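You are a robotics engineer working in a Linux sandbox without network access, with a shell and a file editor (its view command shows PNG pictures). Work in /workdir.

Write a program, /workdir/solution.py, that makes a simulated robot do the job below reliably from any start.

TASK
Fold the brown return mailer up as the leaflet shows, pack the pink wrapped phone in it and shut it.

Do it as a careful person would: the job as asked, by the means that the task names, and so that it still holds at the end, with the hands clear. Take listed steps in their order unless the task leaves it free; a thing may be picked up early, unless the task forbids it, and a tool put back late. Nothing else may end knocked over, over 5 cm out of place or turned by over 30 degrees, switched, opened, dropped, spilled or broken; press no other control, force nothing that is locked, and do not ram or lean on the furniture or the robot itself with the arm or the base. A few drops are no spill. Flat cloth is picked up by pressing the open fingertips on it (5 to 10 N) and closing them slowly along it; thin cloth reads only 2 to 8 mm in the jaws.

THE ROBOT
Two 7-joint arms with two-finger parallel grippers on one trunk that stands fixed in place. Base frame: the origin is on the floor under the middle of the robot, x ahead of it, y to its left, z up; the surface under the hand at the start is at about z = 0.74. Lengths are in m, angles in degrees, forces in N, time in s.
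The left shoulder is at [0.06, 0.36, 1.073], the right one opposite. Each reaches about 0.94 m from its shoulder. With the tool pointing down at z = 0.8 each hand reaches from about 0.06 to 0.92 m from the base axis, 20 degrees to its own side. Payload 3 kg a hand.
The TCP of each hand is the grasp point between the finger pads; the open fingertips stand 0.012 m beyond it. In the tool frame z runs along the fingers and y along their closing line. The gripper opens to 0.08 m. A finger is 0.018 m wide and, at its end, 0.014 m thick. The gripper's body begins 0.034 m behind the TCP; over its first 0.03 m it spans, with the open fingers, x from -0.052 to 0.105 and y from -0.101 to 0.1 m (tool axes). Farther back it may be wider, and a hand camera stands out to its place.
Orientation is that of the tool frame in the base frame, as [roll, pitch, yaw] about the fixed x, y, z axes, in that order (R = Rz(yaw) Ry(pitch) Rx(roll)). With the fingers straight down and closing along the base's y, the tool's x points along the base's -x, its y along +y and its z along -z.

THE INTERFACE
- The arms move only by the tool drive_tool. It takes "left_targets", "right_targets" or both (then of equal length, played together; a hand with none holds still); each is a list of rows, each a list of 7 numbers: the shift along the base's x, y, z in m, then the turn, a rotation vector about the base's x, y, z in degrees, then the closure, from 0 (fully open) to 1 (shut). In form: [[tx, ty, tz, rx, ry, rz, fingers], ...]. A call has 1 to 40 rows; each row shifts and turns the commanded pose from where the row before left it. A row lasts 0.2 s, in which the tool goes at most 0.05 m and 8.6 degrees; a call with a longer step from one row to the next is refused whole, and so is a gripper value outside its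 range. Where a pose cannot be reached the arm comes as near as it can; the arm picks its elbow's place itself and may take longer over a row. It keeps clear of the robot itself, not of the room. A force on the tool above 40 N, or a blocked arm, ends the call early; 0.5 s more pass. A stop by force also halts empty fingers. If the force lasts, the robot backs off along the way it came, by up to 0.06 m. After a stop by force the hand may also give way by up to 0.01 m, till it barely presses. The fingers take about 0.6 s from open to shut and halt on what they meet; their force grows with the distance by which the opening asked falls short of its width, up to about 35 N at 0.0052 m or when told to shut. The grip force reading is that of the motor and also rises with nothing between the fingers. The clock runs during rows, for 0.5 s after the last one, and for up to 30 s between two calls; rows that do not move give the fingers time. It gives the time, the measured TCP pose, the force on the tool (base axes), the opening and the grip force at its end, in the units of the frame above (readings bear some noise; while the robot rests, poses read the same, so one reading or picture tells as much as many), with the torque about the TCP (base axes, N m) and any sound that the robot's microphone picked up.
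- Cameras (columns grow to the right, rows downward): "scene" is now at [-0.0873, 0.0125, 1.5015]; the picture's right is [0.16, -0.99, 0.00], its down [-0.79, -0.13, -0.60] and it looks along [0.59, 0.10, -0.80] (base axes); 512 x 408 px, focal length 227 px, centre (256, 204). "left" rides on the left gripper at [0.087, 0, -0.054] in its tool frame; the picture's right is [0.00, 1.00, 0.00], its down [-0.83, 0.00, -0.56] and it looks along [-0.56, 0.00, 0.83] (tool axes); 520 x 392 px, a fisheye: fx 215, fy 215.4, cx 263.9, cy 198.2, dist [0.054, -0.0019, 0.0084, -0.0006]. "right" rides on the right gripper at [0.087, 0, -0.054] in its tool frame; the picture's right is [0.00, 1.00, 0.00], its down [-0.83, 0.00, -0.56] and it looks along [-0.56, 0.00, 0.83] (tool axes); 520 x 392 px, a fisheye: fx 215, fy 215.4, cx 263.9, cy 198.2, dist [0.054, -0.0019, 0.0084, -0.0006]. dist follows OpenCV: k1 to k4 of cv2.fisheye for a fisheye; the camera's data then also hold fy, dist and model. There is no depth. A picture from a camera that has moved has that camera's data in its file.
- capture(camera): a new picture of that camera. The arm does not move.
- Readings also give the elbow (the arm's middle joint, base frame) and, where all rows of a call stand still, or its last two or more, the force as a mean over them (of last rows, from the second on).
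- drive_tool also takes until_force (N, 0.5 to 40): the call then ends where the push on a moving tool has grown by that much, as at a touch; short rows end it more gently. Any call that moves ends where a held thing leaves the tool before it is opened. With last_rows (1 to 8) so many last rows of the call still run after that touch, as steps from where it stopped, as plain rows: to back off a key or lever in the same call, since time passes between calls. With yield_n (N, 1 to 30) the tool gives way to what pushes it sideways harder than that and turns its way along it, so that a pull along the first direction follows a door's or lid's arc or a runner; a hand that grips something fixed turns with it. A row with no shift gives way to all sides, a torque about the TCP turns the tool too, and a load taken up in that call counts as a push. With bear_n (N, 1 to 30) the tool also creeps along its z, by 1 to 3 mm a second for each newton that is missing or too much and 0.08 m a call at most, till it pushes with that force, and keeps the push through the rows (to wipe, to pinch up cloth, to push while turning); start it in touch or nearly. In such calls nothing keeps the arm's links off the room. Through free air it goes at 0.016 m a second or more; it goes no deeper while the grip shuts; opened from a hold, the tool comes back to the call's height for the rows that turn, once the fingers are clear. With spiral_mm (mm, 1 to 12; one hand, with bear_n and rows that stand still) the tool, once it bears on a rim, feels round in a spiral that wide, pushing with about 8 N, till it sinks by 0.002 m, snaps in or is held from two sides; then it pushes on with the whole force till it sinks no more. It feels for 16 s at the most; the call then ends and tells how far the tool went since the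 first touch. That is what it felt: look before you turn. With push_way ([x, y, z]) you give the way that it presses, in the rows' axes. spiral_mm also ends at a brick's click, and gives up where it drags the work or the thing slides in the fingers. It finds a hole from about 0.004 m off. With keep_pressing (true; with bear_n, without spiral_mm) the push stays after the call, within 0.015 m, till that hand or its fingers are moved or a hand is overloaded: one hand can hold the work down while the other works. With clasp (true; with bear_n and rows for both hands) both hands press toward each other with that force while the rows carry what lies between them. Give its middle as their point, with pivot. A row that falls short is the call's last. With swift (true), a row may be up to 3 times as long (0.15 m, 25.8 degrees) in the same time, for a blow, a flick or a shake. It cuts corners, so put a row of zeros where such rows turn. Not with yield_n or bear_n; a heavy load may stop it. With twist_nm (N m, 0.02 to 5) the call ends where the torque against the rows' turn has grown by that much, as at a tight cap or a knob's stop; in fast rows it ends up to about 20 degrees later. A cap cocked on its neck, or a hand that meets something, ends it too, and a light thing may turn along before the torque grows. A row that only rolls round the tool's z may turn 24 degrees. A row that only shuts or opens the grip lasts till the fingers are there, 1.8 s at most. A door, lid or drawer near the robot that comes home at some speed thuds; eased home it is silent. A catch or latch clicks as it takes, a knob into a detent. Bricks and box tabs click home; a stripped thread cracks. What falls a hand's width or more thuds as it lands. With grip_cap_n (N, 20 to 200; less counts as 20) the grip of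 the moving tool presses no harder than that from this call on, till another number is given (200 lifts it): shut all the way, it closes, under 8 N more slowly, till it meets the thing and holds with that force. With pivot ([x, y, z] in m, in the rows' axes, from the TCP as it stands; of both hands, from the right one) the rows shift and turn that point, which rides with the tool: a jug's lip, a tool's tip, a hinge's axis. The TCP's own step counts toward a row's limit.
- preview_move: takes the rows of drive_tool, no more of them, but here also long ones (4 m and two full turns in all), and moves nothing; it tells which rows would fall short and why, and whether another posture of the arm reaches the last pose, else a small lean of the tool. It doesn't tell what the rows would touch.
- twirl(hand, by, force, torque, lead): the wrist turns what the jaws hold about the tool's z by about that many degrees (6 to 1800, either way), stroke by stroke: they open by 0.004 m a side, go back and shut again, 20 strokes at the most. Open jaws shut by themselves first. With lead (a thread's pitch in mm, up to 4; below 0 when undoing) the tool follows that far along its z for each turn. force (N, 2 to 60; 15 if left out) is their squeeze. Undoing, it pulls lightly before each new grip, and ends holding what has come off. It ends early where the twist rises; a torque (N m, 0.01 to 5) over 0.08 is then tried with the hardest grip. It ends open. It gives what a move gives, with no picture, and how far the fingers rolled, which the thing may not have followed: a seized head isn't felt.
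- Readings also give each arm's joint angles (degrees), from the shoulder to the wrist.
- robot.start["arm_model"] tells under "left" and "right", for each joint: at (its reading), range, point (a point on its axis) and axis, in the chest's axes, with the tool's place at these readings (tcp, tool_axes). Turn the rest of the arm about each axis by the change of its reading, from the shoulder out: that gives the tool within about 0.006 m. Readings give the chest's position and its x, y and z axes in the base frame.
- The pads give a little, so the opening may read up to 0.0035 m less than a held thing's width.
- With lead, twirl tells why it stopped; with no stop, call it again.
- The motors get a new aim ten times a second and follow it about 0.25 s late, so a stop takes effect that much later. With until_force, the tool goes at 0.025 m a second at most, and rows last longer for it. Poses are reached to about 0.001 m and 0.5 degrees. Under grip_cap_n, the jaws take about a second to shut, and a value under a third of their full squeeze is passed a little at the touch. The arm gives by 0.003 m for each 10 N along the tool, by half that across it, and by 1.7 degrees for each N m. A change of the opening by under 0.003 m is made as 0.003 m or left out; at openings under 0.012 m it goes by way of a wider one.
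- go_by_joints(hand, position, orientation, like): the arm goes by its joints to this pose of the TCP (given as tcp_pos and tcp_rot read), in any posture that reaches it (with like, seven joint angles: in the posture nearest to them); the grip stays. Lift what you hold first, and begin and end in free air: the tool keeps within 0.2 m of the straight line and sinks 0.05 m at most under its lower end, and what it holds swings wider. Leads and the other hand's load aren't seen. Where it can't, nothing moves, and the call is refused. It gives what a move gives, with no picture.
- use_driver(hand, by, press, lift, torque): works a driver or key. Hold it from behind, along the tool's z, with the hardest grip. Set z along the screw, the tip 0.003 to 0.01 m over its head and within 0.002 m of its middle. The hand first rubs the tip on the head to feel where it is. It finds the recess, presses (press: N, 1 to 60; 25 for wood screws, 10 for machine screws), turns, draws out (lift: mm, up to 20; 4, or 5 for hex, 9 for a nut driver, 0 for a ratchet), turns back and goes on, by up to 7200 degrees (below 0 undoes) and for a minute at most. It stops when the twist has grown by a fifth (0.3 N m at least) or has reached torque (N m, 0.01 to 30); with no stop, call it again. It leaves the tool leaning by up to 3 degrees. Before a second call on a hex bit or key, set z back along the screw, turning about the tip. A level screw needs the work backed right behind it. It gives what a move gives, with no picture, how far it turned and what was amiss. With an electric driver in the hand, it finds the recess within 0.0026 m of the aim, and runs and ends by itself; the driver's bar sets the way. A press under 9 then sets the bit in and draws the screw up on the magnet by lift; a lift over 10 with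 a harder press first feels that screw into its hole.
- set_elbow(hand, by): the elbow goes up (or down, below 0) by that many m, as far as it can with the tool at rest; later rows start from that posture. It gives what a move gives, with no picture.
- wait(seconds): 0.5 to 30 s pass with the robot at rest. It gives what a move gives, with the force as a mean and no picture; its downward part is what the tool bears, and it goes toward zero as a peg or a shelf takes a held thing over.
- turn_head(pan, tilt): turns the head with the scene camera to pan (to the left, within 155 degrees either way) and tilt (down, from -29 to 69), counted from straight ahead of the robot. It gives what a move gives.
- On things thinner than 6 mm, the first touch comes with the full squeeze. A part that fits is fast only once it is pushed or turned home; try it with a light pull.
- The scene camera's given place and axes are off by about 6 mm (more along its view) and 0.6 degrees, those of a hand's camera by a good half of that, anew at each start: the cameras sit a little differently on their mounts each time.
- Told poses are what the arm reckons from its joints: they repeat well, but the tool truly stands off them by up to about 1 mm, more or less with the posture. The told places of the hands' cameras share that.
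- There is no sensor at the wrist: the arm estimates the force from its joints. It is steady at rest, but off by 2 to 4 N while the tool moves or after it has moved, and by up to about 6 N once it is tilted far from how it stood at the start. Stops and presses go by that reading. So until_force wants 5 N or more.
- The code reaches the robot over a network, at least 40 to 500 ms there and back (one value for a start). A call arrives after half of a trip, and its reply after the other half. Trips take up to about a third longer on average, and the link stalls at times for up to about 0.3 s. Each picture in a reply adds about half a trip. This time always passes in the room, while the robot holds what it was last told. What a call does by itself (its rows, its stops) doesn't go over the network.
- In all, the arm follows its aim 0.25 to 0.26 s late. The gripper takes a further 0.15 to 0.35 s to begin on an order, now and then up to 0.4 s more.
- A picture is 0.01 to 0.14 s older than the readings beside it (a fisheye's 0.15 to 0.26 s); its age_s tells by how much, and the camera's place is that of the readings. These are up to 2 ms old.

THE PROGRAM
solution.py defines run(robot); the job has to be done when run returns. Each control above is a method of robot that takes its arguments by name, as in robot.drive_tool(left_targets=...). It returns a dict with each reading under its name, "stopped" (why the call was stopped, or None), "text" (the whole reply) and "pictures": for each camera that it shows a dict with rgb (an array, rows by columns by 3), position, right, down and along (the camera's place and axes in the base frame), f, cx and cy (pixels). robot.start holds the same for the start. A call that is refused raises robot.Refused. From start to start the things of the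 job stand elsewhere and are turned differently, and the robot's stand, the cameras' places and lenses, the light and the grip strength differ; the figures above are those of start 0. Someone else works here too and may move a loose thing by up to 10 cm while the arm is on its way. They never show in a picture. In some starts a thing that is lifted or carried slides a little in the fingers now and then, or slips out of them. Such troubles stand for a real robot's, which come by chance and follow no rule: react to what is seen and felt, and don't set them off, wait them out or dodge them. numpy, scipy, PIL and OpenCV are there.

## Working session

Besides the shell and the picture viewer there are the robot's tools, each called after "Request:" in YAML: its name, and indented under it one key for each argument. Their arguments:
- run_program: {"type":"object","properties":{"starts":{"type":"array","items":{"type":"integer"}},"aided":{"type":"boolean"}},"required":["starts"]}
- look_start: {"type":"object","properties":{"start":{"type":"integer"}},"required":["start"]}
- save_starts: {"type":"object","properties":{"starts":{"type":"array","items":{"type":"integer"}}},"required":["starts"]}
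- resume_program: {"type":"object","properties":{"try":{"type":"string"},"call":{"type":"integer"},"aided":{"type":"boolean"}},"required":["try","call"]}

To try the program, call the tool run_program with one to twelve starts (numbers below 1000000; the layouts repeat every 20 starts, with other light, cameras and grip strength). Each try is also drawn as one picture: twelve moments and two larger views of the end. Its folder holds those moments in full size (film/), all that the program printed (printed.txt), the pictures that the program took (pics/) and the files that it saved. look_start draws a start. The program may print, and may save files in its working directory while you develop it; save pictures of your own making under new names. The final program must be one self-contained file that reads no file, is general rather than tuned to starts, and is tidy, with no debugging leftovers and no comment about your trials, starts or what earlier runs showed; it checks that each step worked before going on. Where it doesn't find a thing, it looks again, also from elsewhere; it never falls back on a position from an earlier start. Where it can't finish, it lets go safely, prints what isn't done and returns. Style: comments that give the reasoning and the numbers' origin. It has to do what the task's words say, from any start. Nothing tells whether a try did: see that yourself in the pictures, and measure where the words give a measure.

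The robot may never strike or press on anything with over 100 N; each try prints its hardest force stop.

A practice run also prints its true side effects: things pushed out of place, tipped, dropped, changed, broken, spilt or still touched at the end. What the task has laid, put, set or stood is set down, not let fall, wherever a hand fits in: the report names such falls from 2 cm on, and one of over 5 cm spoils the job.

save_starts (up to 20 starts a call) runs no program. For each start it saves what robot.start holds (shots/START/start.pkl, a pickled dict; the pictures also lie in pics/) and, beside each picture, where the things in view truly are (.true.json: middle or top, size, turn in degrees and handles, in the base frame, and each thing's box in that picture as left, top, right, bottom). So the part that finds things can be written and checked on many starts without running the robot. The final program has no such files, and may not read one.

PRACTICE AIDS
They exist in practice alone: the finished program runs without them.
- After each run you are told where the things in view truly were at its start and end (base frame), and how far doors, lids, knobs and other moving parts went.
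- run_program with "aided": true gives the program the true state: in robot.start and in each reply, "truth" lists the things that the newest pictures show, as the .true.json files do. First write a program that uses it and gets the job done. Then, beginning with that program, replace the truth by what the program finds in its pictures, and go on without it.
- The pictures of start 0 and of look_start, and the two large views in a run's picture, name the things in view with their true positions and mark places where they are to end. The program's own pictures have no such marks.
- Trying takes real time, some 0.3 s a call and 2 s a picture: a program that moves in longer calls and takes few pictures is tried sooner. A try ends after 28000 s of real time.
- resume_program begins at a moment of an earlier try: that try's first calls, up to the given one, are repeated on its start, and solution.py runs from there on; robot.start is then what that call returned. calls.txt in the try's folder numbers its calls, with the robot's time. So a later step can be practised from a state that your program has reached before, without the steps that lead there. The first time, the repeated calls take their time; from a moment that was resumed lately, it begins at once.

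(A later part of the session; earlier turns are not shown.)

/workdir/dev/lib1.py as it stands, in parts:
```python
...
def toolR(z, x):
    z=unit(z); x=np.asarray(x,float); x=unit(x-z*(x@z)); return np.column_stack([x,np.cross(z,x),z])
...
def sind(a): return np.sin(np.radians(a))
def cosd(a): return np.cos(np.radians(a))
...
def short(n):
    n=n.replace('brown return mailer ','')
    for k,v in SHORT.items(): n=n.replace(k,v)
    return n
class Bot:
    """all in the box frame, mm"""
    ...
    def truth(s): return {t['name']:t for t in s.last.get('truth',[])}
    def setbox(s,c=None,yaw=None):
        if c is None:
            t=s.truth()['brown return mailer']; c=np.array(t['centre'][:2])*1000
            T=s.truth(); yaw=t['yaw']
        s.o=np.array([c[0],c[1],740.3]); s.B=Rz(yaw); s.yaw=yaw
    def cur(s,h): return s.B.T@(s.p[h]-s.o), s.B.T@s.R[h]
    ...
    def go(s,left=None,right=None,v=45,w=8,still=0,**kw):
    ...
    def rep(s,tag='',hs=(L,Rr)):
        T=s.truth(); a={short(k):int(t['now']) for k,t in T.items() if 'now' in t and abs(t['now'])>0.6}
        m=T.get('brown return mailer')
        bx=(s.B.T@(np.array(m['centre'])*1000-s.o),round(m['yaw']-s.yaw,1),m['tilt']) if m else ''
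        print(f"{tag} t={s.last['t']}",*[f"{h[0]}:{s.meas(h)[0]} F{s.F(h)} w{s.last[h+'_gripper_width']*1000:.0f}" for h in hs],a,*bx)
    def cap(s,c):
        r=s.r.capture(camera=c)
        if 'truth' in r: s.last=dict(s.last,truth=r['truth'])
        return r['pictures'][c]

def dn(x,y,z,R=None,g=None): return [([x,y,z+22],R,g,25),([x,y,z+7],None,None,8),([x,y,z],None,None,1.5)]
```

```bash
cd /workdir; cat > dev/e4.py <<'E'
def run(robot):
    b=Bot(robot); b.setbox()
    RF=toolR([0,0,-1],[0,-1,0])
    b.go(left=[([0,45,100],RF,0)])
    b.cap('left'); b.setbox()
    b.go(left=dn(0,45,13),still=2); b.rep('down',[L])
    def seg(d,a,n,**kw):
        r=robot.drive_tool(left_targets=[[*(b.B@np.array(d)/n/1000),0,0,a/n,0]]*n,**kw); b.last=r
        print(r['stopped'],r['left_tcp_rot'],r['left_wrist_torque'],r['left_joint angles'],end=' '); b.rep('',[L])
    for k in range(3): seg([10,0,0],0,5)
    for k in range(3): seg([0,0,0],-5,5)
    print('bear')
    for k in range(2): seg([0,-10,0],0,5,bear_n=8)
    for k in range(2): seg([0,0,0],-10,5,bear_n=8)
    print('fast')
    seg([30,0,0],0,5,bear_n=8)
    seg([0,0,0],25,5,bear_n=8)
    seg([-30,0,0],-25,5,bear_n=8)
    seg([0,0,0],25,5,bear_n=15)
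    seg([0,0,0],-25,5,bear_n=4)
E
cat dev/lib1.py dev/e4.py > solution.py; cat > tmp/p.sh <<'E'
#!/bin/bash
d=$(ls -d /workdir/runs/* | tail -1); echo $d; cat $d/printed.txt | tail -${1:-60} | cut -c1-${2:-260}
E
chmod +x tmp/p.sh
```

```text
(no output)
```

Request:
run_program:
  starts: [8]
  aided: true

```text
start 8: the program ran to its end; ended at 32 s after 18 calls; force stops 1, the hardest at 40 N; side effects: return box is still touched; return box back is still touched; picture: runs/007_start8/film.png
truly, at the start (base frame, m): brown return mailer middle [0.449, 0.175, 0.741], turned -54.0 degrees; pink wrapped phone middle [0.614, -0.053, 0.751], turned 10.0 degrees; brown return mailer inside top [0.453, 0.178, 0.743], turned -54.0 degrees; brown return mailer left back ear middle [0.443, 0.308, 0.741], turned to 0.0 degrees (shut 90.0, open 0.0); brown return mailer left outer wall middle [0.382, 0.269, 0.741], turned to -0.0 degrees (shut 90.0, open 0.0); brown return mailer back wall middle [0.51, 0.219, 0.741], turned to -0.0 degrees (shut 90.0, open 0.0); brown return mailer left wall top middle [0.367, 0.29, 0.741], turned to 0.0 degrees (shut 90.0, open 0.0); brown return mailer left lid wing middle [0.513, 0.341, 0.741], turned to 0.0 degrees (shut 90.0, open 0.0); brown return mailer left inner wall middle [0.352, 0.311, 0.741], turned to 0.0 degrees (shut 90.0, open 0.0); brown return mailer lid middle [0.568, 0.261, 0.741], turned to -0.0 degrees (shut 90.0, open 0.0); red front shell middle [0.564, -0.268, 0.751], turned -90.0 degrees; brown return mailer left front ear middle [0.325, 0.224, 0.741], turned to -0.0 degrees (shut 90.0, open 0.0); brown return mailer front wall middle [0.39, 0.132, 0.741], turned to 0.0 degrees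 (shut 90.0, open 0.0); brown return mailer tuck flap middle [0.624, 0.301, 0.741], turned to -0.0 degrees (shut 90.0, open 0.0); brown return mailer right back ear middle [0.574, 0.127, 0.741], turned to 0.0 degrees (shut 90.0, open 0.0); brown return mailer right lid wing middle [0.627, 0.182, 0.741], turned to 0.0 degrees (shut 90.0, open 0.0)
truly, at the end (base frame, m): brown return mailer middle [0.432, 0.159, 0.741], turned -58.0 degrees; pink wrapped phone middle [0.614, -0.053, 0.751], turned 10.0 degrees; brown return mailer inside top [0.436, 0.161, 0.743], turned -58.0 degrees; brown return mailer back wall middle [0.495, 0.198, 0.741], turned to -0.0 degrees (shut 90.0, open 0.0); brown return mailer lid middle [0.557, 0.236, 0.742], turned to 0.0 degrees (shut 90.0, open 0.0); brown return mailer right back ear middle [0.553, 0.102, 0.742], turned to 0.0 degrees (shut 90.0, open 0.0); brown return mailer right outer wall middle [0.493, 0.06, 0.742], turned to 0.0 degrees (shut 90.0, open 0.0); brown return mailer front wall middle [0.369, 0.12, 0.742], turned to 0.0 degrees (shut 90.0, open 0.0); brown return mailer left back ear middle [0.435, 0.292, 0.742], turned to 0.1 degrees (shut 90.0, open 0.0); brown return mailer right lid wing middle [0.61, 0.153, 0.742], turned to 0.0 degrees (shut 90.0, open 0.0); brown return mailer right wall top middle [0.507, 0.038, 0.742], turned to -0.0 degrees (shut 90.0, open 0.0); brown return mailer left outer wall middle [0.371, 0.258, 0.742], turned to 0.0 degrees (shut 90.0, open 0.0); brown return mailer left lid wing middle [0.507, 0.32, 0.742], turned to 0.0 degrees (shut 90.0, open 0.0); brown return mailer right front ear middle [0.429, 0.025, 0.742], turned to 0.0 degrees (shut 90.0, open 0.0); brown return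 mailer right inner wall middle [0.52, 0.017, 0.742], turned to -0.0 degrees (shut 90.0, open 0.0); brown return mailer left wall top middle [0.358, 0.28, 0.742], turned to -0.0 degrees (shut 90.0, open 0.0)
truly, parts that move: brown return mailer left back ear turns from 90 (shut) to 0 (open) degrees: 0 at the start, 0 to 0.1 on the way, 0.1 at the end; brown return mailer left outer wall turns from 90 (shut) to 0 (open) degrees: -0 at the start, -0 to -0 on the way, 0 at the end; brown return mailer back wall turns from 90 (shut) to 0 (open) degrees: -0 at the start, -0 to -0 on the way, -0 at the end; brown return mailer left wall top turns from 90 (shut) to 0 (open) degrees: 0 at the start, 0 to 0 on the way, -0 at the end; brown return mailer left lid wing turns from 90 (shut) to 0 (open) degrees: 0 at the start, 0 to 0 on the way, 0 at the end; brown return mailer left inner wall turns from 90 (shut) to 0 (open) degrees: 0 at the start, 0 to 0 on the way, 0 at the end; brown return mailer lid turns from 90 (shut) to 0 (open) degrees: -0 at the start, -0 to -0 on the way, 0 at the end; brown return mailer left front ear turns from 90 (shut) to 0 (open) degrees: -0 at the start, -0 to -0 on the way, 0 at the end
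0.0 0
None [180.0, 0.0, -144.0] [-0.1, 0.1, 0.11] [12.3, 27.1, 7.0, 139.9, -13.6, 13.6, 67.8]  t=9.1 l:[20.1 45.2 15.5] F[-3.8  1.7  8.5] w80 {} [8.4 1.3 0.7] 0.0 0
stopped in row 2 (left hand): the force on the tool passed its limit at 40 N (the readings are from after the stop); the commanded pose is now the measured one [180.0, -0.1, -144.1] [-0.13, 0.11, 0.05] [12.2, 27.1, 7.1, 139.9, -13.5, 13.6, 67.6]  t=10.2 l:[20.2 45.2 15.6] F[-1.3  1.1  0.9] w80 {} [8.4 1.3 1.7] 0.0 0
None [-180.0, 0.0, -149.0] [-0.44, -0.06, -0.06] [11.3, 27.1, 7.8, 139.9, -15.1, 13.7, 63.8]  t=11.9 l:[19.9 45.1 15.6] F[-2.1  1.5 -0.1] w80 {} [8.4 1.3 1.7] 0.0 0
None [180.0, 0.0, -154.0] [-0.3, -0.14, -0.01] [10.3, 27.2, 8.5, 139.8, -16.6, 13.8, 60.0]  t=13.7 l:[19.8 45.3 15.6] F[-1.5  1.8 -0.7] w80 {} [8.4 1.3 0.7] 0.0 0
None [180.0, 0.0, -159.0] [-0.18, -0.15, 0.05] [9.3, 27.3, 9.3, 139.7, -18.1, 13.9, 56.1]  t=15.5 l:[20.  44.9 15.7] F[-1.6  0.5 -0.9] w80 {} [8.4 1.3 0.7] 0.0 0
bear
None [180.0, 0.2, -159.0] [-0.04, -0.09, 0.13] [10.5, 27.0, 8.9, 140.3, -18.2, 13.4, 57.2]  t=17.4 l:[21.1 37.4 15.4] F[-0.6  3.1  8.1] w80 {} [ 8.7 -5.1  0.7] 0.0 0
None [180.0, 0.2, -159.0] [0.0, 0.05, -0.15] [11.8, 26.6, 8.7, 141.2, -18.3, 12.9, 58.4]  t=19.1 l:[21.9 27.  15.4] F[-0.2  4.1  7. ] w80 {} [  8.6 -13.7   0.7] 0.0 0
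None [-180.0, 0.1, -168.8] [-0.17, -0.14, 0.26] [9.7, 26.8, 10.4, 141.1, -21.2, 13.2, 50.8]  t=20.9 l:[21.5 25.7 15.4] F[-1.7  0.7  9.3] w80 {} [  7.4 -15.3   0.7] -2.0 0
None [180.0, 0.2, -178.3] [-0.15, 0.16, 0.21] [7.7, 27.0, 11.9, 141.0, -24.0, 13.5, 43.3]  t=22.7 l:[21.3 25.6 15.4] F[-0.4  1.9  7.6] w80 {} [  4.6 -15.7   0.7] -5.0 0
fast
None [180.0, 0.1, -179.1] [-0.08, 0.03, -0.07] [9.0, 29.2, 12.9, 136.3, -23.0, 16.3, 43.4]  t=24.5 l:[50.3 25.2 15.3] F[-4.3  0.2  9.1] w80 {} [ 21.4 -13.1   0.7] -5.0 0
None [180.0, 0.1, -154.2] [-0.16, 0.15, 0.1] [14.9, 28.6, 8.3, 136.7, -15.2, 15.4, 62.7]  t=26.2 l:[51.  24.8 15.4] F[1.4 1.9 5.8] w80 {} [ 24.3 -17.6   0.7] -1.0 0
None [-180.0, 0.2, -178.9] [-0.09, 0.03, 0.11] [8.3, 26.9, 11.4, 141.1, -23.3, 13.3, 42.3]  t=28.1 l:[21.5 25.8 15.4] F[1.5 0.4 7.9] w80 {} [  5.2 -14.9   0.7] -5.0 0
None [-180.0, 0.2, -154.7] [-0.03, 0.01, -0.28] [14.0, 26.4, 7.1, 141.4, -15.2, 12.6, 60.5]  t=29.8 l:[21.8 26.2 15.4] F[-1.1  0.8 15.6] w80 {} [  7.3 -18.9   0.7] -1.0 0
None [-180.0, 0.0, -179.1] [-0.07, -0.06, 0.02] [8.6, 26.8, 11.2, 141.2, -22.3, 13.4, 41.4]  t=31.6 l:[20.7 25.  15.4] F[-0.   1.4  3.2] w80 {} [  3.  -23.2   0.7] -4.0 0
```

```bash
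cd /workdir; cat > dev/e3.py <<'E'
def run(robot):
    b=Bot(robot); b.setbox()
    RR=toolR([0,0,-1],[1,0,0]); RL=toolR([0,0,-1],[-1,0,0])
    b.go(left=[([-215,28,120],RL,1)],right=[([50,0,120],RR,1)])
    b.cap('left'); b.setbox()
    b.go(left=dn(-200,28,12.6),right=dn(50,0,10.5),still=2)
    b.rep('down')
    for x in (-198,-197,-196,-195,-194):
        b.go(left=[([x,28,12.6],)],still=2); b.rep('push',[L])
    r=194-9-93.3
    for a in (2,4,6,10,15,20,30):
        b.go(left=[([-93.3-9-r*cosd(a),28,12.6+r*sind(a)],)],v=3,still=2)
        if a in (15,): b.cap('left')
        b.rep(f'lift {a}',[L])
    p=b.cur(L)[0]
    b.go(left=[(p+[-25,0,0],)],v=5,still=2); b.cap('left'); b.rep('release')
E
cat dev/lib1.py dev/e3.py > solution.py
```

```text
(no output)
```

Request:
run_program:
  starts: [5]
  aided: true

```text
start 5: the program ran to its end; ended at 17 s after 11 calls; force stops 1, the hardest at 40 N; side effects: return box is still touched; picture: runs/008_start5/film.png
truly, at the start (base frame, m): brown return mailer middle [0.392, 0.106, 0.741], turned -113.0 degrees; pink wrapped phone middle [0.368, -0.133, 0.751], turned 164.0 degrees; brown return mailer inside top [0.396, 0.104, 0.743], turned -113.0 degrees; brown return mailer left inner wall middle [0.456, 0.26, 0.741], turned to 0.0 degrees (shut 90.0, open 0.0); brown return mailer left wall top middle [0.447, 0.237, 0.741], turned to 0.0 degrees (shut 90.0, open 0.0); brown return mailer left outer wall middle [0.437, 0.213, 0.741], turned to -0.0 degrees (shut 90.0, open 0.0); brown return mailer left front ear middle [0.368, 0.237, 0.741], turned to -0.0 degrees (shut 90.0, open 0.0); brown return mailer left back ear middle [0.502, 0.181, 0.741], turned to 0.0 degrees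 (shut 90.0, open 0.0); brown return mailer left lid wing middle [0.566, 0.139, 0.741], turned to 0.0 degrees (shut 90.0, open 0.0); brown return mailer front wall middle [0.324, 0.135, 0.741], turned to 0.0 degrees (shut 90.0, open 0.0); brown return mailer back wall middle [0.46, 0.077, 0.741], turned to -0.0 degrees (shut 90.0, open 0.0); brown return mailer right lid wing middle [0.491, -0.041, 0.741], turned to 0.0 degrees (shut 90.0, open 0.0); red front shell middle [0.514, -0.368, 0.751], turned -90.0 degrees; brown return mailer lid middle [0.527, 0.049, 0.741], turned to -0.0 degrees (shut 90.0, open 0.0); brown return mailer right back ear middle [0.416, -0.025, 0.741], turned to 0.0 degrees (shut 90.0, open 0.0); white keypad middle [0.374, -0.368, 0.756], turned -90.0 degrees
truly, at the end (base frame, m): brown return mailer middle [0.392, 0.105, 0.742], turned -113.0 degrees; pink wrapped phone middle [0.368, -0.133, 0.751], turned 164.0 degrees; brown return mailer inside top [0.395, 0.103, 0.743], turned -113.0 degrees; brown return mailer left inner wall middle [0.456, 0.259, 0.744], turned to 1.4 degrees (shut 90.0, open 0.0); brown return mailer left wall top middle [0.447, 0.236, 0.742], turned to 1.3 degrees (shut 90.0, open 0.0); brown return mailer right outer wall middle [0.347, -0.002, 0.742], turned to 0.0 degrees (shut 90.0, open 0.0); brown return mailer left outer wall middle [0.437, 0.212, 0.742], turned to 1.0 degrees (shut 90.0, open 0.0); brown return mailer front wall middle [0.324, 0.133, 0.742], turned to 0.0 degrees (shut 90.0, open 0.0); brown return mailer back wall middle [0.46, 0.076, 0.742], turned to 0.0 degrees (shut 90.0, open 0.0); brown return mailer right wall top middle [0.337, -0.026, 0.742], turned to -0.0 degrees (shut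 90.0, open 0.0); brown return mailer right front ear middle [0.281, 0.03, 0.742], turned to 0.0 degrees (shut 90.0, open 0.0); brown return mailer left back ear middle [0.502, 0.18, 0.742], turned to 0.0 degrees (shut 90.0, open 0.0); brown return mailer right back ear middle [0.415, -0.026, 0.742], turned to 0.0 degrees (shut 90.0, open 0.0); brown return mailer right inner wall middle [0.327, -0.049, 0.742], turned to -0.0 degrees (shut 90.0, open 0.0); brown return mailer left front ear middle [0.368, 0.236, 0.742], turned to 0.0 degrees (shut 90.0, open 0.0); brown return mailer left lid wing middle [0.566, 0.138, 0.742], turned to 0.0 degrees (shut 90.0, open 0.0)
truly, parts that move: brown return mailer left inner wall turns from 90 (shut) to 0 (open) degrees: 0 at the start, 0 to 1.4 on the way, 1.4 at the end; brown return mailer left wall top turns from 90 (shut) to 0 (open) degrees: 0 at the start, 0 to 1.6 on the way, 1.3 at the end; brown return mailer left outer wall turns from 90 (shut) to 0 (open) degrees: -0 at the start, -0 to 2.4 on the way, 1 at the end; brown return mailer left front ear turns from 90 (shut) to 0 (open) degrees: -0 at the start, -0 to -0 on the way, 0 at the end; brown return mailer left back ear turns from 90 (shut) to 0 (open) degrees: 0 at the start, 0 to 0 on the way, 0 at the end; brown return mailer left lid wing turns from 90 (shut) to 0 (open) degrees: 0 at the start, 0 to 0 on the way, 0 at the end; brown return mailer front wall turns from 90 (shut) to 0 (open) degrees: 0 at the start, 0 to 0 on the way, 0 at the end; brown return mailer back wall turns from 90 (shut) to 0 (open) degrees: -0 at the start, -0 to -0 on the way, 0 at the end
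down t=6.9 l:[-198.8   27.8   13.3] F[ 0.9  2.9 -2.5] w0 r:[49.5 -0.4 15.2] F[ 2.7  0.7 11.6] w0 {} [0.  0.  0.7] 0.0 0
push t=8.1 l:[-197.3   28.2   12.7] F[-0.7  1.6 -3.6] w0 {} [0.  0.  0.7] 0.0 0
push t=9.3 l:[-197.2   28.1   12.7] F[-3.3  1.  -3.9] w0 {} [0.  0.  0.7] 0.0 0
push t=10.6 l:[-197.2   28.1   13.1] F[-6.7  2.  -3.8] w0 {} [0.  0.  0.7] 0.0 0
push t=11.8 l:[-197.    28.2   12.7] F[-8.7  1.8 -2.8] w0 {} [0.  0.  0.7] 0.0 0
push t=12.9 l:[-196.8   28.3   13. ] F[-8.6  1.9 -3.1] w0 {} [0.  0.  0.7] 0.0 0
lift 2 t=14.4 l:[-196.1   27.9   16.5] F[-6.7  2.5 -2.8] w0 {'Lout': 1} [0.9 0.4 0.7] 0.0 0
lift 4 t=15.8 l:[-195.8   28.3   18.9] F[-6.7  1.6 -0.6] w0 {'Linn': 1, 'Ltop': 1, 'Lout': 2} [0.9 0.4 0.7] 0.0 0
   !! ['stopped in row 2 (right hand): the force on the tool passed its limit at 40 N (the readings are from after the stop); the commanded pose is now the measured one']
STOPPED stopped in row 2 (right hand): the force on the tool passed its limit at 40 N (the readings are from after the stop); the commanded pose is now the measured one
```

```bash
cd /workdir; cat > dev/e3.py <<'E'
def run(robot):
    b=Bot(robot); b.setbox()
    RR=toolR([0,0,-1],[1,0,0]); RL=toolR([0,0,-1],[-1,0,0])
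    b.go(left=[([-215,28,120],RL,1)],right=[([50,0,120],RR,1)])
    b.cap('left'); b.setbox()
    b.go(left=dn(-200,28,12.6),right=dn(50,0,10),still=2)
    b.rep('down')
    for x in (-198,-196.3):
        b.go(left=[([x,28,12.6],)],v=1,still=2); b.rep('push',[L])
    r=196.3-9-93.3
    for a in (2,4,6,10,15,20,30):
        b.go(left=[([-93.3-9-r*cosd(a),28,12.6+r*sind(a)],)],v=2,still=2)
        if a in (15,): b.cap('left')
        b.rep(f'lift {a}')
    p=b.cur(L)[0]
    for k in range(4):
        b.go(left=[(p+[-5*(k+1),0,0],)],v=5,still=2); b.rep('release',[L])
    b.cap('left')
E
cat dev/lib1.py dev/e3.py > solution.py
```

```text
(no output)
```

Request:
run_program:
  starts: [5]
  aided: true

```text
start 5: the program ran to its end; ended at 28 s after 18 calls; force stops 0; side effects: return box is still touched; picture: runs/009_start5/film.png
truly, at the start (base frame, m): brown return mailer middle [0.392, 0.106, 0.741], turned -113.0 degrees; pink wrapped phone middle [0.368, -0.133, 0.751], turned 164.0 degrees; brown return mailer inside top [0.396, 0.104, 0.743], turned -113.0 degrees; brown return mailer left inner wall middle [0.456, 0.26, 0.741], turned to 0.0 degrees (shut 90.0, open 0.0); brown return mailer left wall top middle [0.447, 0.237, 0.741], turned to 0.0 degrees (shut 90.0, open 0.0); brown return mailer left outer wall middle [0.437, 0.213, 0.741], turned to -0.0 degrees (shut 90.0, open 0.0); brown return mailer left front ear middle [0.368, 0.237, 0.741], turned to -0.0 degrees (shut 90.0, open 0.0); brown return mailer left back ear middle [0.502, 0.181, 0.741], turned to 0.0 degrees (shut 90.0, open 0.0); brown return mailer left lid wing middle [0.566, 0.139, 0.741], turned to 0.0 degrees (shut 90.0, open 0.0); brown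 return mailer front wall middle [0.324, 0.135, 0.741], turned to 0.0 degrees (shut 90.0, open 0.0); brown return mailer back wall middle [0.46, 0.077, 0.741], turned to -0.0 degrees (shut 90.0, open 0.0); brown return mailer right lid wing middle [0.491, -0.041, 0.741], turned to 0.0 degrees (shut 90.0, open 0.0); red front shell middle [0.514, -0.368, 0.751], turned -90.0 degrees; brown return mailer lid middle [0.527, 0.049, 0.741], turned to -0.0 degrees (shut 90.0, open 0.0); brown return mailer right back ear middle [0.416, -0.025, 0.741], turned to 0.0 degrees (shut 90.0, open 0.0); white keypad middle [0.374, -0.368, 0.756], turned -90.0 degrees
truly, at the end (base frame, m): brown return mailer middle [0.392, 0.106, 0.741], turned -113.0 degrees; pink wrapped phone middle [0.368, -0.133, 0.751], turned 164.0 degrees; brown return mailer inside top [0.396, 0.105, 0.743], turned -113.0 degrees; brown return mailer right outer wall middle [0.347, -0.001, 0.742], turned to 0.0 degrees (shut 90.0, open 0.0); brown return mailer left inner wall middle [0.457, 0.26, 0.744], turned to 1.4 degrees (shut 90.0, open 0.0); brown return mailer left wall top middle [0.447, 0.237, 0.742], turned to 1.3 degrees (shut 90.0, open 0.0); brown return mailer front wall middle [0.324, 0.135, 0.742], turned to 0.0 degrees (shut 90.0, open 0.0); brown return mailer back wall middle [0.461, 0.078, 0.742], turned to 0.0 degrees (shut 90.0, open 0.0); brown return mailer right wall top middle [0.337, -0.024, 0.742], turned to -0.0 degrees (shut 90.0, open 0.0); brown return mailer right front ear middle [0.282, 0.031, 0.742], turned to 0.0 degrees (shut 90.0, open 0.0); brown return mailer right back ear middle [0.416, -0.025, 0.742], turned to 0.0 degrees (shut 90.0, open 0.0); brown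 return mailer left outer wall middle [0.437, 0.213, 0.742], turned to 0.7 degrees (shut 90.0, open 0.0); brown return mailer left back ear middle [0.502, 0.181, 0.742], turned to 0.0 degrees (shut 90.0, open 0.0); brown return mailer right inner wall middle [0.328, -0.048, 0.742], turned to -0.0 degrees (shut 90.0, open 0.0); brown return mailer left front ear middle [0.368, 0.238, 0.742], turned to 0.0 degrees (shut 90.0, open 0.0); brown return mailer lid middle [0.527, 0.05, 0.742], turned to -0.0 degrees (shut 90.0, open 0.0)
truly, parts that move: brown return mailer left inner wall turns from 90 (shut) to 0 (open) degrees: 0 at the start, 0 to 1.4 on the way, 1.4 at the end; brown return mailer left wall top turns from 90 (shut) to 0 (open) degrees: 0 at the start, 0 to 1.4 on the way, 1.3 at the end; brown return mailer left outer wall turns from 90 (shut) to 0 (open) degrees: -0 at the start, -0 to 2.4 on the way, 0.7 at the end; brown return mailer left front ear turns from 90 (shut) to 0 (open) degrees: -0 at the start, -0 to -0 on the way, 0 at the end; brown return mailer left back ear turns from 90 (shut) to 0 (open) degrees: 0 at the start, 0 to 0 on the way, 0 at the end; brown return mailer left lid wing turns from 90 (shut) to 0 (open) degrees: 0 at the start, 0 to 0 on the way, 0 at the end; brown return mailer front wall turns from 90 (shut) to 0 (open) degrees: 0 at the start, 0 to 0 on the way, 0 at the end; brown return mailer back wall turns from 90 (shut) to 0 (open) degrees: -0 at the start, -0 to -0 on the way, 0 at the end
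down t=7.0 l:[-198.7   28.    13.1] F[ 1.4  2.1 -3.3] w0 r:[49.1 -0.  15.2] F[ 3.9  0.8 13.1] w0 {} [0.  0.  0.7] 0.0 0
push t=8.4 l:[-197.5   28.3   12.8] F[ 0.8  1.2 -3.8] w0 {} [0.  0.  0.7] 0.0 0
push t=9.8 l:[-197.3   28.2   12.7] F[-5.2  1.9 -3.8] w0 {} [0.  0.  0.7] 0.0 0
lift 2 t=11.2 l:[-197.4   28.4   16.6] F[-4.1  1.6 -4.4] w0 r:[49.1 -0.  15.2] F[ 4.   0.6 13.1] w0 {'Lout': 2} [0.  0.  0.7] 0.0 0
lift 4 t=12.6 l:[-197.    28.4   19.1] F[-4.2  0.8 -3. ] w0 r:[49.1 -0.  15.2] F[ 4.3  0.8 13.3] w0 {'Linn': 1, 'Ltop': 1, 'Lout': 2} [0.  0.  0.7] 0.0 0
lift 6 t=14.1 l:[-195.2   27.7   22.5] F[ 2.8  1.8 -3. ] w0 r:[49.1 -0.  15.2] F[ 3.8  0.7 13. ] w0 {'Linn': 1, 'Ltop': 1, 'Lout': 0} [0.  0.  0.7] 0.0 0
lift 10 t=15.9 l:[-193.9   27.6   27.9] F[ 1.2  0.8 -0.1] w0 r:[49.1 -0.  15.2] F[ 3.7  0.7 13.2] w0 {'Linn': 1, 'Ltop': 1, 'Lout': 0} [0.  0.  0.7] 0.0 0
lift 15 t=17.9 l:[-192.3   28.1   36.7] F[ 0.7  0.1 -0.7] w0 r:[49.1 -0.  15.2] F[ 3.7  0.7 13. ] w0 {'Linn': 1, 'Ltop': 1, 'Lout': 0} [0.  0.  0.7] 0.0 0
lift 20 t=20.1 l:[-189.7   27.6   44.8] F[ 1.9 -1.8 -1.3] w0 r:[49.  -0.1 15.2] F[ 3.6  0.8 13. ] w0 {'Linn': 1, 'Ltop': 1, 'Lout': 0} [0.  0.  0.7] 0.0 0
lift 30 t=22.9 l:[-183.2   27.9   59.9] F[ 0.2  0.4 -2.2] w0 r:[49.   0.  15.2] F[ 3.6  0.9 13.2] w0 {'Linn': 1, 'Ltop': 1, 'Lout': 0} [0.  0.  0.7] 0.0 0
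release t=24.1 l:[-187.4   28.    60.1] F[ 1.8  1.5 -2.7] w0 {'Linn': 1, 'Ltop': 1, 'Lout': 0} [0.  0.  0.7] 0.0 0
release t=25.3 l:[-193.5   27.8   59.5] F[ 1.6  0.9 -2.2] w0 {'Linn': 1, 'Ltop': 1, 'Lout': 0} [0.  0.  0.7] 0.0 0
release t=26.5 l:[-198.1   28.1   59.5] F[ 1.   0.5 -1.8] w0 {'Linn': 1, 'Ltop': 1, 'Lout': 0} [0.  0.  0.7] 0.0 0
release t=27.7 l:[-203.3   28.1   60.2] F[-0.9 -1.4 -1.8] w0 {'Linn': 1, 'Ltop': 1, 'Lout': 0} [0.  0.  0.7] 0.0 0
```

```bash
cd /workdir; cat >> dev/lib1.py <<'E'
def at(P,R,loc): return np.asarray(P,float)-R@np.asarray(loc,float)
E
cat > dev/e5.py <<'E'
def run(robot):
    b=Bot(robot); b.setbox()
    RR=toolR([0,0,-1],[1,0,0])
    def RT(t): return toolR([sind(t),0,-cosd(t)],[0,-1,0])   # y tool = z cross x
    R=RT(3); sg=-np.sign(R[0,1]); toe=[0,sg*40,12.4]
    b.go(left=[(at([-190,28,110],R,toe),R,0)],right=[([60,0,120],RR,1)])
    b.cap('left'); b.setbox()
    p=at([-190,28,1.0],R,toe)
    b.go(left=dn(*p),right=dn(60,0,10),still=2)
    b.rep('down')
    for x in (-188,-187,-186,-185):
        b.go(left=[(at([x,28,1.0],R,toe),)],v=1,still=2); b.rep('push',[L])
    r=185-93.3
    def arc(a0,a1,n):
        W=[]
        for a in np.linspace(a0,a1,n+1)[1:]:
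            R=RT(3+a*0.5); W.append((at([-93.3-r*cosd(a),28,1+r*sind(a)],R,toe),R))
        return W
    for a0,a1 in ((0,10),(10,20),(20,30)):
        b.go(left=arc(a0,a1,5)); b.rep(f'lift {a1}')
    b.cap('left')
    p=b.cur(L)[0]
    for k in range(3):
        b.go(left=[(p+[-5*(k+1),0,0],)],v=5,still=2); b.rep('release',[L])
    b.cap('left')
E
cat dev/lib1.py dev/e5.py > solution.py
```

```text
(no output)
```

Request:
run_program:
  starts: [5]
  aided: true

```text
start 5: the program ran to its end; ended at 20 s after 15 calls; force stops 0; side effects: return box is still touched; picture: runs/010_start5/film.png
truly, at the start (base frame, m): brown return mailer middle [0.392, 0.106, 0.741], turned -113.0 degrees; pink wrapped phone middle [0.368, -0.133, 0.751], turned 164.0 degrees; brown return mailer inside top [0.396, 0.104, 0.743], turned -113.0 degrees; brown return mailer left inner wall middle [0.456, 0.26, 0.741], turned to 0.0 degrees (shut 90.0, open 0.0); brown return mailer left wall top middle [0.447, 0.237, 0.741], turned to 0.0 degrees (shut 90.0, open 0.0); brown return mailer left outer wall middle [0.437, 0.213, 0.741], turned to -0.0 degrees (shut 90.0, open 0.0); brown return mailer left front ear middle [0.368, 0.237, 0.741], turned to -0.0 degrees (shut 90.0, open 0.0); brown return mailer left back ear middle [0.502, 0.181, 0.741], turned to 0.0 degrees (shut 90.0, open 0.0); brown return mailer left lid wing middle [0.566, 0.139, 0.741], turned to 0.0 degrees (shut 90.0, open 0.0); brown return mailer front wall middle [0.324, 0.135, 0.741], turned to 0.0 degrees (shut 90.0, open 0.0); brown return mailer back wall middle [0.46, 0.077, 0.741], turned to -0.0 degrees (shut 90.0, open 0.0); brown return mailer right lid wing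 middle [0.491, -0.041, 0.741], turned to 0.0 degrees (shut 90.0, open 0.0); red front shell middle [0.514, -0.368, 0.751], turned -90.0 degrees; brown return mailer lid middle [0.527, 0.049, 0.741], turned to -0.0 degrees (shut 90.0, open 0.0); brown return mailer right back ear middle [0.416, -0.025, 0.741], turned to 0.0 degrees (shut 90.0, open 0.0); white keypad middle [0.374, -0.368, 0.756], turned -90.0 degrees
truly, at the end (base frame, m): brown return mailer middle [0.392, 0.107, 0.741], turned -113.0 degrees; pink wrapped phone middle [0.368, -0.133, 0.751], turned 164.0 degrees; brown return mailer inside top [0.396, 0.105, 0.743], turned -113.0 degrees; brown return mailer right outer wall middle [0.347, 0.0, 0.742], turned to 0.0 degrees (shut 90.0, open 0.0); brown return mailer left wall top middle [0.447, 0.237, 0.742], turned to -0.1 degrees (shut 90.0, open 0.0); brown return mailer left inner wall middle [0.457, 0.26, 0.742], turned to 0.0 degrees (shut 90.0, open 0.0); brown return mailer right wall top middle [0.337, -0.024, 0.742], turned to -0.0 degrees (shut 90.0, open 0.0); brown return mailer left outer wall middle [0.437, 0.213, 0.742], turned to 0.7 degrees (shut 90.0, open 0.0); brown return mailer right back ear middle [0.416, -0.025, 0.742], turned to 0.0 degrees (shut 90.0, open 0.0); brown return mailer right front ear middle [0.282, 0.032, 0.742], turned to 0.0 degrees (shut 90.0, open 0.0); brown return mailer left back ear middle [0.503, 0.181, 0.742], turned to 0.0 degrees (shut 90.0, open 0.0); brown return mailer back wall middle [0.461, 0.078, 0.742], turned to 0.0 degrees (shut 90.0, open 0.0); brown return mailer front wall middle [0.324, 0.135, 0.742], turned to 0.0 degrees (shut 90.0, open 0.0); brown return mailer right inner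 wall middle [0.328, -0.047, 0.742], turned to -0.0 degrees (shut 90.0, open 0.0); brown return mailer left front ear middle [0.369, 0.238, 0.742], turned to 0.0 degrees (shut 90.0, open 0.0); brown return mailer left lid wing middle [0.567, 0.139, 0.742], turned to 0.0 degrees (shut 90.0, open 0.0)
truly, parts that move: brown return mailer left inner wall turns from 90 (shut) to 0 (open) degrees: 0 at the start, 0 to 7.9 on the way, 0 at the end; brown return mailer left wall top turns from 90 (shut) to 0 (open) degrees: 0 at the start, -0.1 to 8.2 on the way, -0.1 at the end; brown return mailer left outer wall turns from 90 (shut) to 0 (open) degrees: -0 at the start, -0 to 2.5 on the way, 0.7 at the end; brown return mailer left front ear turns from 90 (shut) to 0 (open) degrees: -0 at the start, -0 to -0 on the way, 0 at the end; brown return mailer left back ear turns from 90 (shut) to 0 (open) degrees: 0 at the start, 0 to 0 on the way, 0 at the end; brown return mailer left lid wing turns from 90 (shut) to 0 (open) degrees: 0 at the start, 0 to 0 on the way, 0 at the end; brown return mailer front wall turns from 90 (shut) to 0 (open) degrees: 0 at the start, 0 to 0 on the way, 0 at the end; brown return mailer back wall turns from 90 (shut) to 0 (open) degrees: -0 at the start, -0 to -0 on the way, 0 at the end
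down t=6.5 l:[-150.5   28.2   15.3] F[ 1.   1.1 -2.3] w80 r:[60.2  0.9 15.1] F[ 4.8 -0.8 13.4] w0 {} [0.  0.  0.7] 0.0 0
push t=7.9 l:[-149.1   27.7   15.5] F[-1.2  3.  -1.4] w80 {} [0.  0.  0.7] 0.0 0
push t=9.1 l:[-149.1   27.7   15.5] F[-2.2  2.3 -1.4] w80 {} [0.  0.  0.7] 0.0 0
push t=10.3 l:[-149.    27.8   15.6] F[-5.3  3.6  0. ] w80 {} [0.  0.  0.7] 0.0 0
push t=11.5 l:[-148.9   28.    15.6] F[-7.   3.   0.1] w80 {} [0.  0.  0.7] 0.0 0
lift 10 t=13.1 l:[-147.5   28.    35.5] F[-5.9  0.5  0.7] w80 r:[60.3  0.9 15.1] F[ 6.5 -0.9 14.8] w0 {'Linn': 7, 'Ltop': 8, 'Lout': 2} [0.  0.  0.7] 0.0 0
lift 20 t=14.8 l:[-143.    27.6   53.9] F[ 1.1 -0.2  0.1] w80 r:[60.   0.9 15.1] F[ 5.  -0.2 13.4] w0 {'Lout': 0} [0.  0.  0.7] 0.0 0
lift 30 t=16.4 l:[-138.1   28.    71.2] F[ 1.5 -1.5 -1.9] w80 r:[59.9  0.9 15.1] F[ 5.3 -0.8 14.2] w0 {'Lout': 0} [0.  0.  0.7] 0.0 0
release t=17.7 l:[-143.2   28.1   71.1] F[ 2.  -1.1 -2.6] w80 {'Lout': 0} [0.  0.  0.7] 0.0 0
release t=18.9 l:[-148.7   27.8   71.2] F[ 1.9 -1.1 -1.6] w80 {'Lout': 0} [-0.9 -0.4  0.7] 0.0 0
release t=20.1 l:[-153.1   27.2   70.9] F[ 3.1 -1.8 -0.8] w80 {'Lout': 0} [-0.9 -0.4  0.7] 0.0 0
```

```bash
cd /workdir; cat >> dev/lib1.py <<'E'
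def angs(b): return {short(k):t['now'] for k,t in b.truth().items() if 'now' in t}
E
cat > dev/e6.py <<'E'
def run(robot):
    b=Bot(robot); b.setbox()
    RR=toolR([-sind(20),0,-cosd(20)],[-1,0,0]); 
    RR=toolR([-sind(15),0,-cosd(15)],[1,0,0])
    def RT(t): return toolR([0,sind(t),-cosd(t)],[-1,0,0])
    R=RT(3); sg=-np.sign(R[1,1]); toe=[0,sg*40,12.4]
    X=-55
    b.go(left=[(at([X,-100,110],R,toe),R,0)],right=[([70,0,120],RR,1)])
    b.cap('left'); b.setbox()
    p=at([X,-100,1.0],R,toe)
    b.go(left=dn(*p),right=dn(*at([75,0,-2],RR,[9,0,12.4])),still=2)
    b.cap('left'); b.rep('down')
    a0=0
    for amax in (20,40,60,80,100,120,140):
        r=44.5-(2 if a0<25 else 0.5)
        dz=0 if a0<4 else 3
        def P(a): 
            if a<=90: return [X,-51.4-r*cosd(a)-1.5*sind(a),max(1,1+r*sind(a)-dz)]
            return [X,-51.4-38*cosd(a)-1.5*sind(a),1.5+38*sind(a)-1.5*cosd(a)]
        if a0>0: b.go(left=[(at(np.add(P(a0),[0,-4,0]),R,toe),)],v=10)
        b.go(left=[(at(P(a0),R,toe),)],v=2,still=1)
        W=[(at(P(a),R,toe),) for a in np.linspace(a0,amax,int((amax-a0)/4)+2)[1:]]
        b.go(left=W,still=2); b.rep(f'load {amax}',[L]); print('    torque',b.last['left_wrist_torque'])
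        p=b.cur(L)[0]
        back=max(6,min(P(amax)[1]+100,45))
        b.go(left=[(p+[0,-back,0],)],v=4,still=2); b.rep('   release',[L])
        a0=angs(b).get('fwall',0)
        robot.wait(seconds=3)
        b.go(left=[(None,)]); b.rep('   later',[L])
    b.cap('left')
E
cat dev/lib1.py dev/e6.py > solution.py
```

```text
(no output)
```

Request:
run_program:
  starts: [5]
  aided: true

```text
start 5: the program ran to its end; ended at 110 s after 46 calls; force stops 0; side effects: return box is still touched; picture: runs/011_start5/film.png
truly, at the start (base frame, m): brown return mailer middle [0.392, 0.106, 0.741], turned -113.0 degrees; pink wrapped phone middle [0.368, -0.133, 0.751], turned 164.0 degrees; brown return mailer inside top [0.396, 0.104, 0.743], turned -113.0 degrees; brown return mailer left inner wall middle [0.456, 0.26, 0.741], turned to 0.0 degrees (shut 90.0, open 0.0); brown return mailer left wall top middle [0.447, 0.237, 0.741], turned to 0.0 degrees (shut 90.0, open 0.0); brown return mailer left outer wall middle [0.437, 0.213, 0.741], turned to -0.0 degrees (shut 90.0, open 0.0); brown return mailer left front ear middle [0.368, 0.237, 0.741], turned to -0.0 degrees (shut 90.0, open 0.0); brown return mailer left back ear middle [0.502, 0.181, 0.741], turned to 0.0 degrees (shut 90.0, open 0.0); brown return mailer left lid wing middle [0.566, 0.139, 0.741], turned to 0.0 degrees (shut 90.0, open 0.0); brown return mailer front wall middle [0.324, 0.135, 0.741], turned to 0.0 degrees (shut 90.0, open 0.0); brown return mailer back wall middle [0.46, 0.077, 0.741], turned to -0.0 degrees (shut 90.0, open 0.0); brown return mailer right lid wing middle [0.491, -0.041, 0.741], turned to 0.0 degrees (shut 90.0, open 0.0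); red front shell middle [0.514, -0.368, 0.751], turned -90.0 degrees; brown return mailer lid middle [0.527, 0.049, 0.741], turned to -0.0 degrees (shut 90.0, open 0.0); brown return mailer right back ear middle [0.416, -0.025, 0.741], turned to 0.0 degrees (shut 90.0, open 0.0); white keypad middle [0.374, -0.368, 0.756], turned -90.0 degrees
truly, at the end (base frame, m): brown return mailer middle [0.394, 0.106, 0.741], turned -114.0 degrees; pink wrapped phone middle [0.368, -0.133, 0.751], turned 164.0 degrees; brown return mailer inside top [0.398, 0.104, 0.743], turned -114.0 degrees; brown return mailer right outer wall middle [0.347, 0.0, 0.742], turned to 0.0 degrees (shut 90.0, open 0.0); brown return mailer right wall top middle [0.337, -0.024, 0.742], turned to -0.0 degrees (shut 90.0, open 0.0); brown return mailer front wall middle [0.327, 0.136, 0.742], turned to 0.5 degrees (shut 90.0, open 0.0); brown return mailer left front ear middle [0.373, 0.238, 0.742], turned to -0.0 degrees (shut 90.0, open 0.0); brown return mailer left outer wall middle [0.441, 0.212, 0.741], turned to -0.0 degrees (shut 90.0, open 0.0); brown return mailer right front ear middle [0.282, 0.033, 0.742], turned to 0.0 degrees (shut 90.0, open 0.0); brown return mailer right back ear middle [0.415, -0.026, 0.742], turned to 0.0 degrees (shut 90.0, open 0.0); brown return mailer right inner wall middle [0.327, -0.047, 0.742], turned to -0.0 degrees (shut 90.0, open 0.0); brown return mailer left wall top middle [0.451, 0.236, 0.741], turned to -0.0 degrees (shut 90.0, open 0.0); brown return mailer back wall middle [0.462, 0.076, 0.741], turned to 0.0 degrees (shut 90.0, open 0.0); brown return mailer left inner wall middle [0.461, 0.259, 0.741], turned to 0.0 degrees (shut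 90.0, open 0.0); brown return mailer left back ear middle [0.506, 0.179, 0.742], turned to 0.0 degrees (shut 90.0, open 0.0); brown return mailer right lid wing middle [0.49, -0.043, 0.742], turned to 0.0 degrees (shut 90.0, open 0.0)
truly, parts that move: brown return mailer left inner wall turns from 90 (shut) to 0 (open) degrees: 0 at the start, 0 to 0 on the way, 0 at the end; brown return mailer left wall top turns from 90 (shut) to 0 (open) degrees: 0 at the start, 0 to 0 on the way, -0 at the end; brown return mailer left outer wall turns from 90 (shut) to 0 (open) degrees: -0 at the start, -0 to -0 on the way, -0 at the end; brown return mailer left front ear turns from 90 (shut) to 0 (open) degrees: -0 at the start, -0 to -0 on the way, -0 at the end; brown return mailer left back ear turns from 90 (shut) to 0 (open) degrees: 0 at the start, 0 to 0 on the way, 0 at the end; brown return mailer left lid wing turns from 90 (shut) to 0 (open) degrees: 0 at the start, 0 to 0 on the way, 0 at the end; brown return mailer front wall turns from 90 (shut) to 0 (open) degrees: 0 at the start, 0 to 0.5 on the way, 0.5 at the end; brown return mailer back wall turns from 90 (shut) to 0 (open) degrees: -0 at the start, -0 to -0 on the way, 0 at the end
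down t=7.0 l:[-54.5 -60.8  15.5] F[ 1.3  2.6 -3.2] w80 r:[69.6 -0.3 17. ] F[ 3.2  0.4 10. ] w0 {} [0.  0.  0.7] 0.0 0
load 20 t=11.0 l:[-54.4 -51.9  29.8] F[ 1.2  1.8 -1.5] w80 {} [-0.8  1.8  0.7] -1.0 0
    torque [0.1, 0.15, -0.02]
   release t=12.6 l:[-55.  -60.6  30.1] F[ 1.4  0.3 -0.8] w80 {} [-0.8  1.8  0.7] -1.0 0
   later t=17.1 l:[-55.  -60.6  30.1] F[ 1.4  0.3 -0.8] w80 {} [-0.8  1.8  0.7] -1.0 0
load 40 t=22.3 l:[-54.6 -45.6  41.9] F[-0.3 -0.1 -1.6] w80 {} [-0.8  1.8  0.7] -1.0 0
    torque [-0.21, 0.06, -0.19]
   release t=24.1 l:[-54.5 -60.1  42.8] F[ 2.7  2.  -2.6] w80 {} [-0.8  1.8  0.7] -1.0 0
   later t=28.5 l:[-54.5 -60.1  42.8] F[ 2.8  1.9 -2.6] w80 {} [-0.8  1.8  0.7] -1.0 0
load 60 t=35.0 l:[-54.4 -34.6  52. ] F[-0.1 -0.  -0.9] w80 {} [-0.8  1.8  0.7] -1.0 0
    torque [-0.18, 0.0, -0.06]
   release t=37.4 l:[-54.6 -60.8  51.4] F[ 0.8  1.4 -2. ] w80 {} [-0.8  1.8  0.7] -1.0 0
   later t=41.8 l:[-54.6 -60.7  51.4] F[ 0.8  1.4 -1.9] w80 {} [-0.8  1.8  0.7] -1.0 0
load 80 t=49.4 l:[-54.9 -21.7  57.1] F[ 1.3  1.  -2.1] w80 {} [-0.8  1.8  0.7] -1.0 0
    torque [-0.21, 0.19, -0.06]
   release t=52.4 l:[-55.2 -61.2  56.7] F[ 0.2  2.3 -1.4] w80 {} [-0.8  1.8  0.7] -1.0 0
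   later t=56.8 l:[-55.2 -61.2  56.6] F[ 0.3  2.2 -1.3] w80 {} [-0.8  1.8  0.7] -1.0 0
load 100 t=65.6 l:[-55.4  -8.4  53. ] F[1.3 1.4 0.3] w80 {} [-0.8  1.8  0.7] -1.0 0
    torque [-0.07, 0.05, -0.13]
   release t=69.0 l:[-54.9 -53.3  52.6] F[ 1.8  0.8 -2.2] w80 {} [-0.8  1.8  0.7] -1.0 0
   later t=73.4 l:[-54.9 -53.4  52.5] F[ 1.8  0.8 -2.3] w80 {} [-0.8  1.8  0.7] -1.0 0
load 120 t=83.1 l:[-55.5   3.9  48.5] F[ 1.8 -0.6 -2.9] w80 {} [-0.8  1.8  0.7] -1.0 0
    torque [-0.05, -0.29, 0.02]
   release t=86.5 l:[-55.  -41.5  48.4] F[ 0.9  0.8 -1.1] w80 {} [-0.8  1.8  0.7] -1.0 0
   later t=90.9 l:[-55.1 -41.5  48.4] F[ 0.8  0.9 -1.1] w80 {} [-0.8  1.8  0.7] -1.0 0
load 140 t=101.5 l:[-55.8  14.   40.5] F[ 1.3  0.9 -1.4] w80 {} [-0.8  1.8  0.7] -1.0 0
    torque [0.12, 0.03, -0.12]
   release t=104.9 l:[-55.8 -32.1  40.1] F[ 1.1  0.6 -0.1] w80 {} [-0.8  1.8  0.7] -1.0 0
   later t=109.3 l:[-55.7 -32.   40.1] F[ 1.1  0.6 -0.1] w80 {} [-0.8  1.8  0.7] -1.0 0
```

```bash
cd /workdir; cat > dev/e6.py <<'E'
def run(robot):
    b=Bot(robot); b.setbox()
    RR=toolR([0,0,-1],[0,1,0]); RR=toolR([0,-sind(20),-cosd(20)],[0,-1,0])
    R=toolR([0,0,-1],[0,-1,0]); toe=[-9,0,12.4]
    X=-28
    b.go(right=[([100,60,250],RR,1)],left=[([-200,-100,200],R,1)])
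    b.go(left=[(at([X,-100,110],R,toe),R,1)],right=[([X,60,120],RR,1)])
    b.cap('left'); b.setbox()
    p=at([X,-100,0.4],R,toe)
    b.go(left=dn(*p),right=dn(*at([X,45,-3],RR,[-9,0,12.4])),still=2)
    b.cap('left'); b.rep('down')
    a0=0
    for amax in (20,40,60,80,100,120):
        r=44.5-(2 if a0<25 else 0.5)
        dz=0 if a0<4 else 3
        def P(a): 
            if a<=90: return [X,-51.4-r*cosd(a)-1.5*sind(a),max(0.4,0.4+r*sind(a)-dz)]
            return [X,-51.4-38*cosd(a)-1.5*sind(a),1.5+38*sind(a)-1.5*cosd(a)]
        if a0>0: b.go(left=[(at(np.add(P(a0),[0,-4,0]),R,toe),)],v=10)
        else: b.go(left=[(at([X,-100,0.4],R,toe),)],v=10)
        b.go(left=[(at(P(a0),R,toe),)],v=2,still=1); b.rep('touch',[L])
        W=[(at(P(a),R,toe),) for a in np.linspace(a0,amax,int((amax-a0)/4)+2)[1:]]
        b.go(left=W,still=2); b.rep(f'load {amax}',[L]); print('    torque',b.last['left_wrist_torque'])
        p=b.cur(L)[0]
        back=max(6,min(P(amax)[1]+100,45))
        b.go(left=[(p+[0,-back,0],)],v=4,still=2); b.rep('   release',[L])
        a0=angs(b).get('fwall',0)
        if amax==40 and a0<2: break
    b.cap('left')
E
cat dev/lib1.py dev/e6.py > solution.py
```

```text
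(no output)
```

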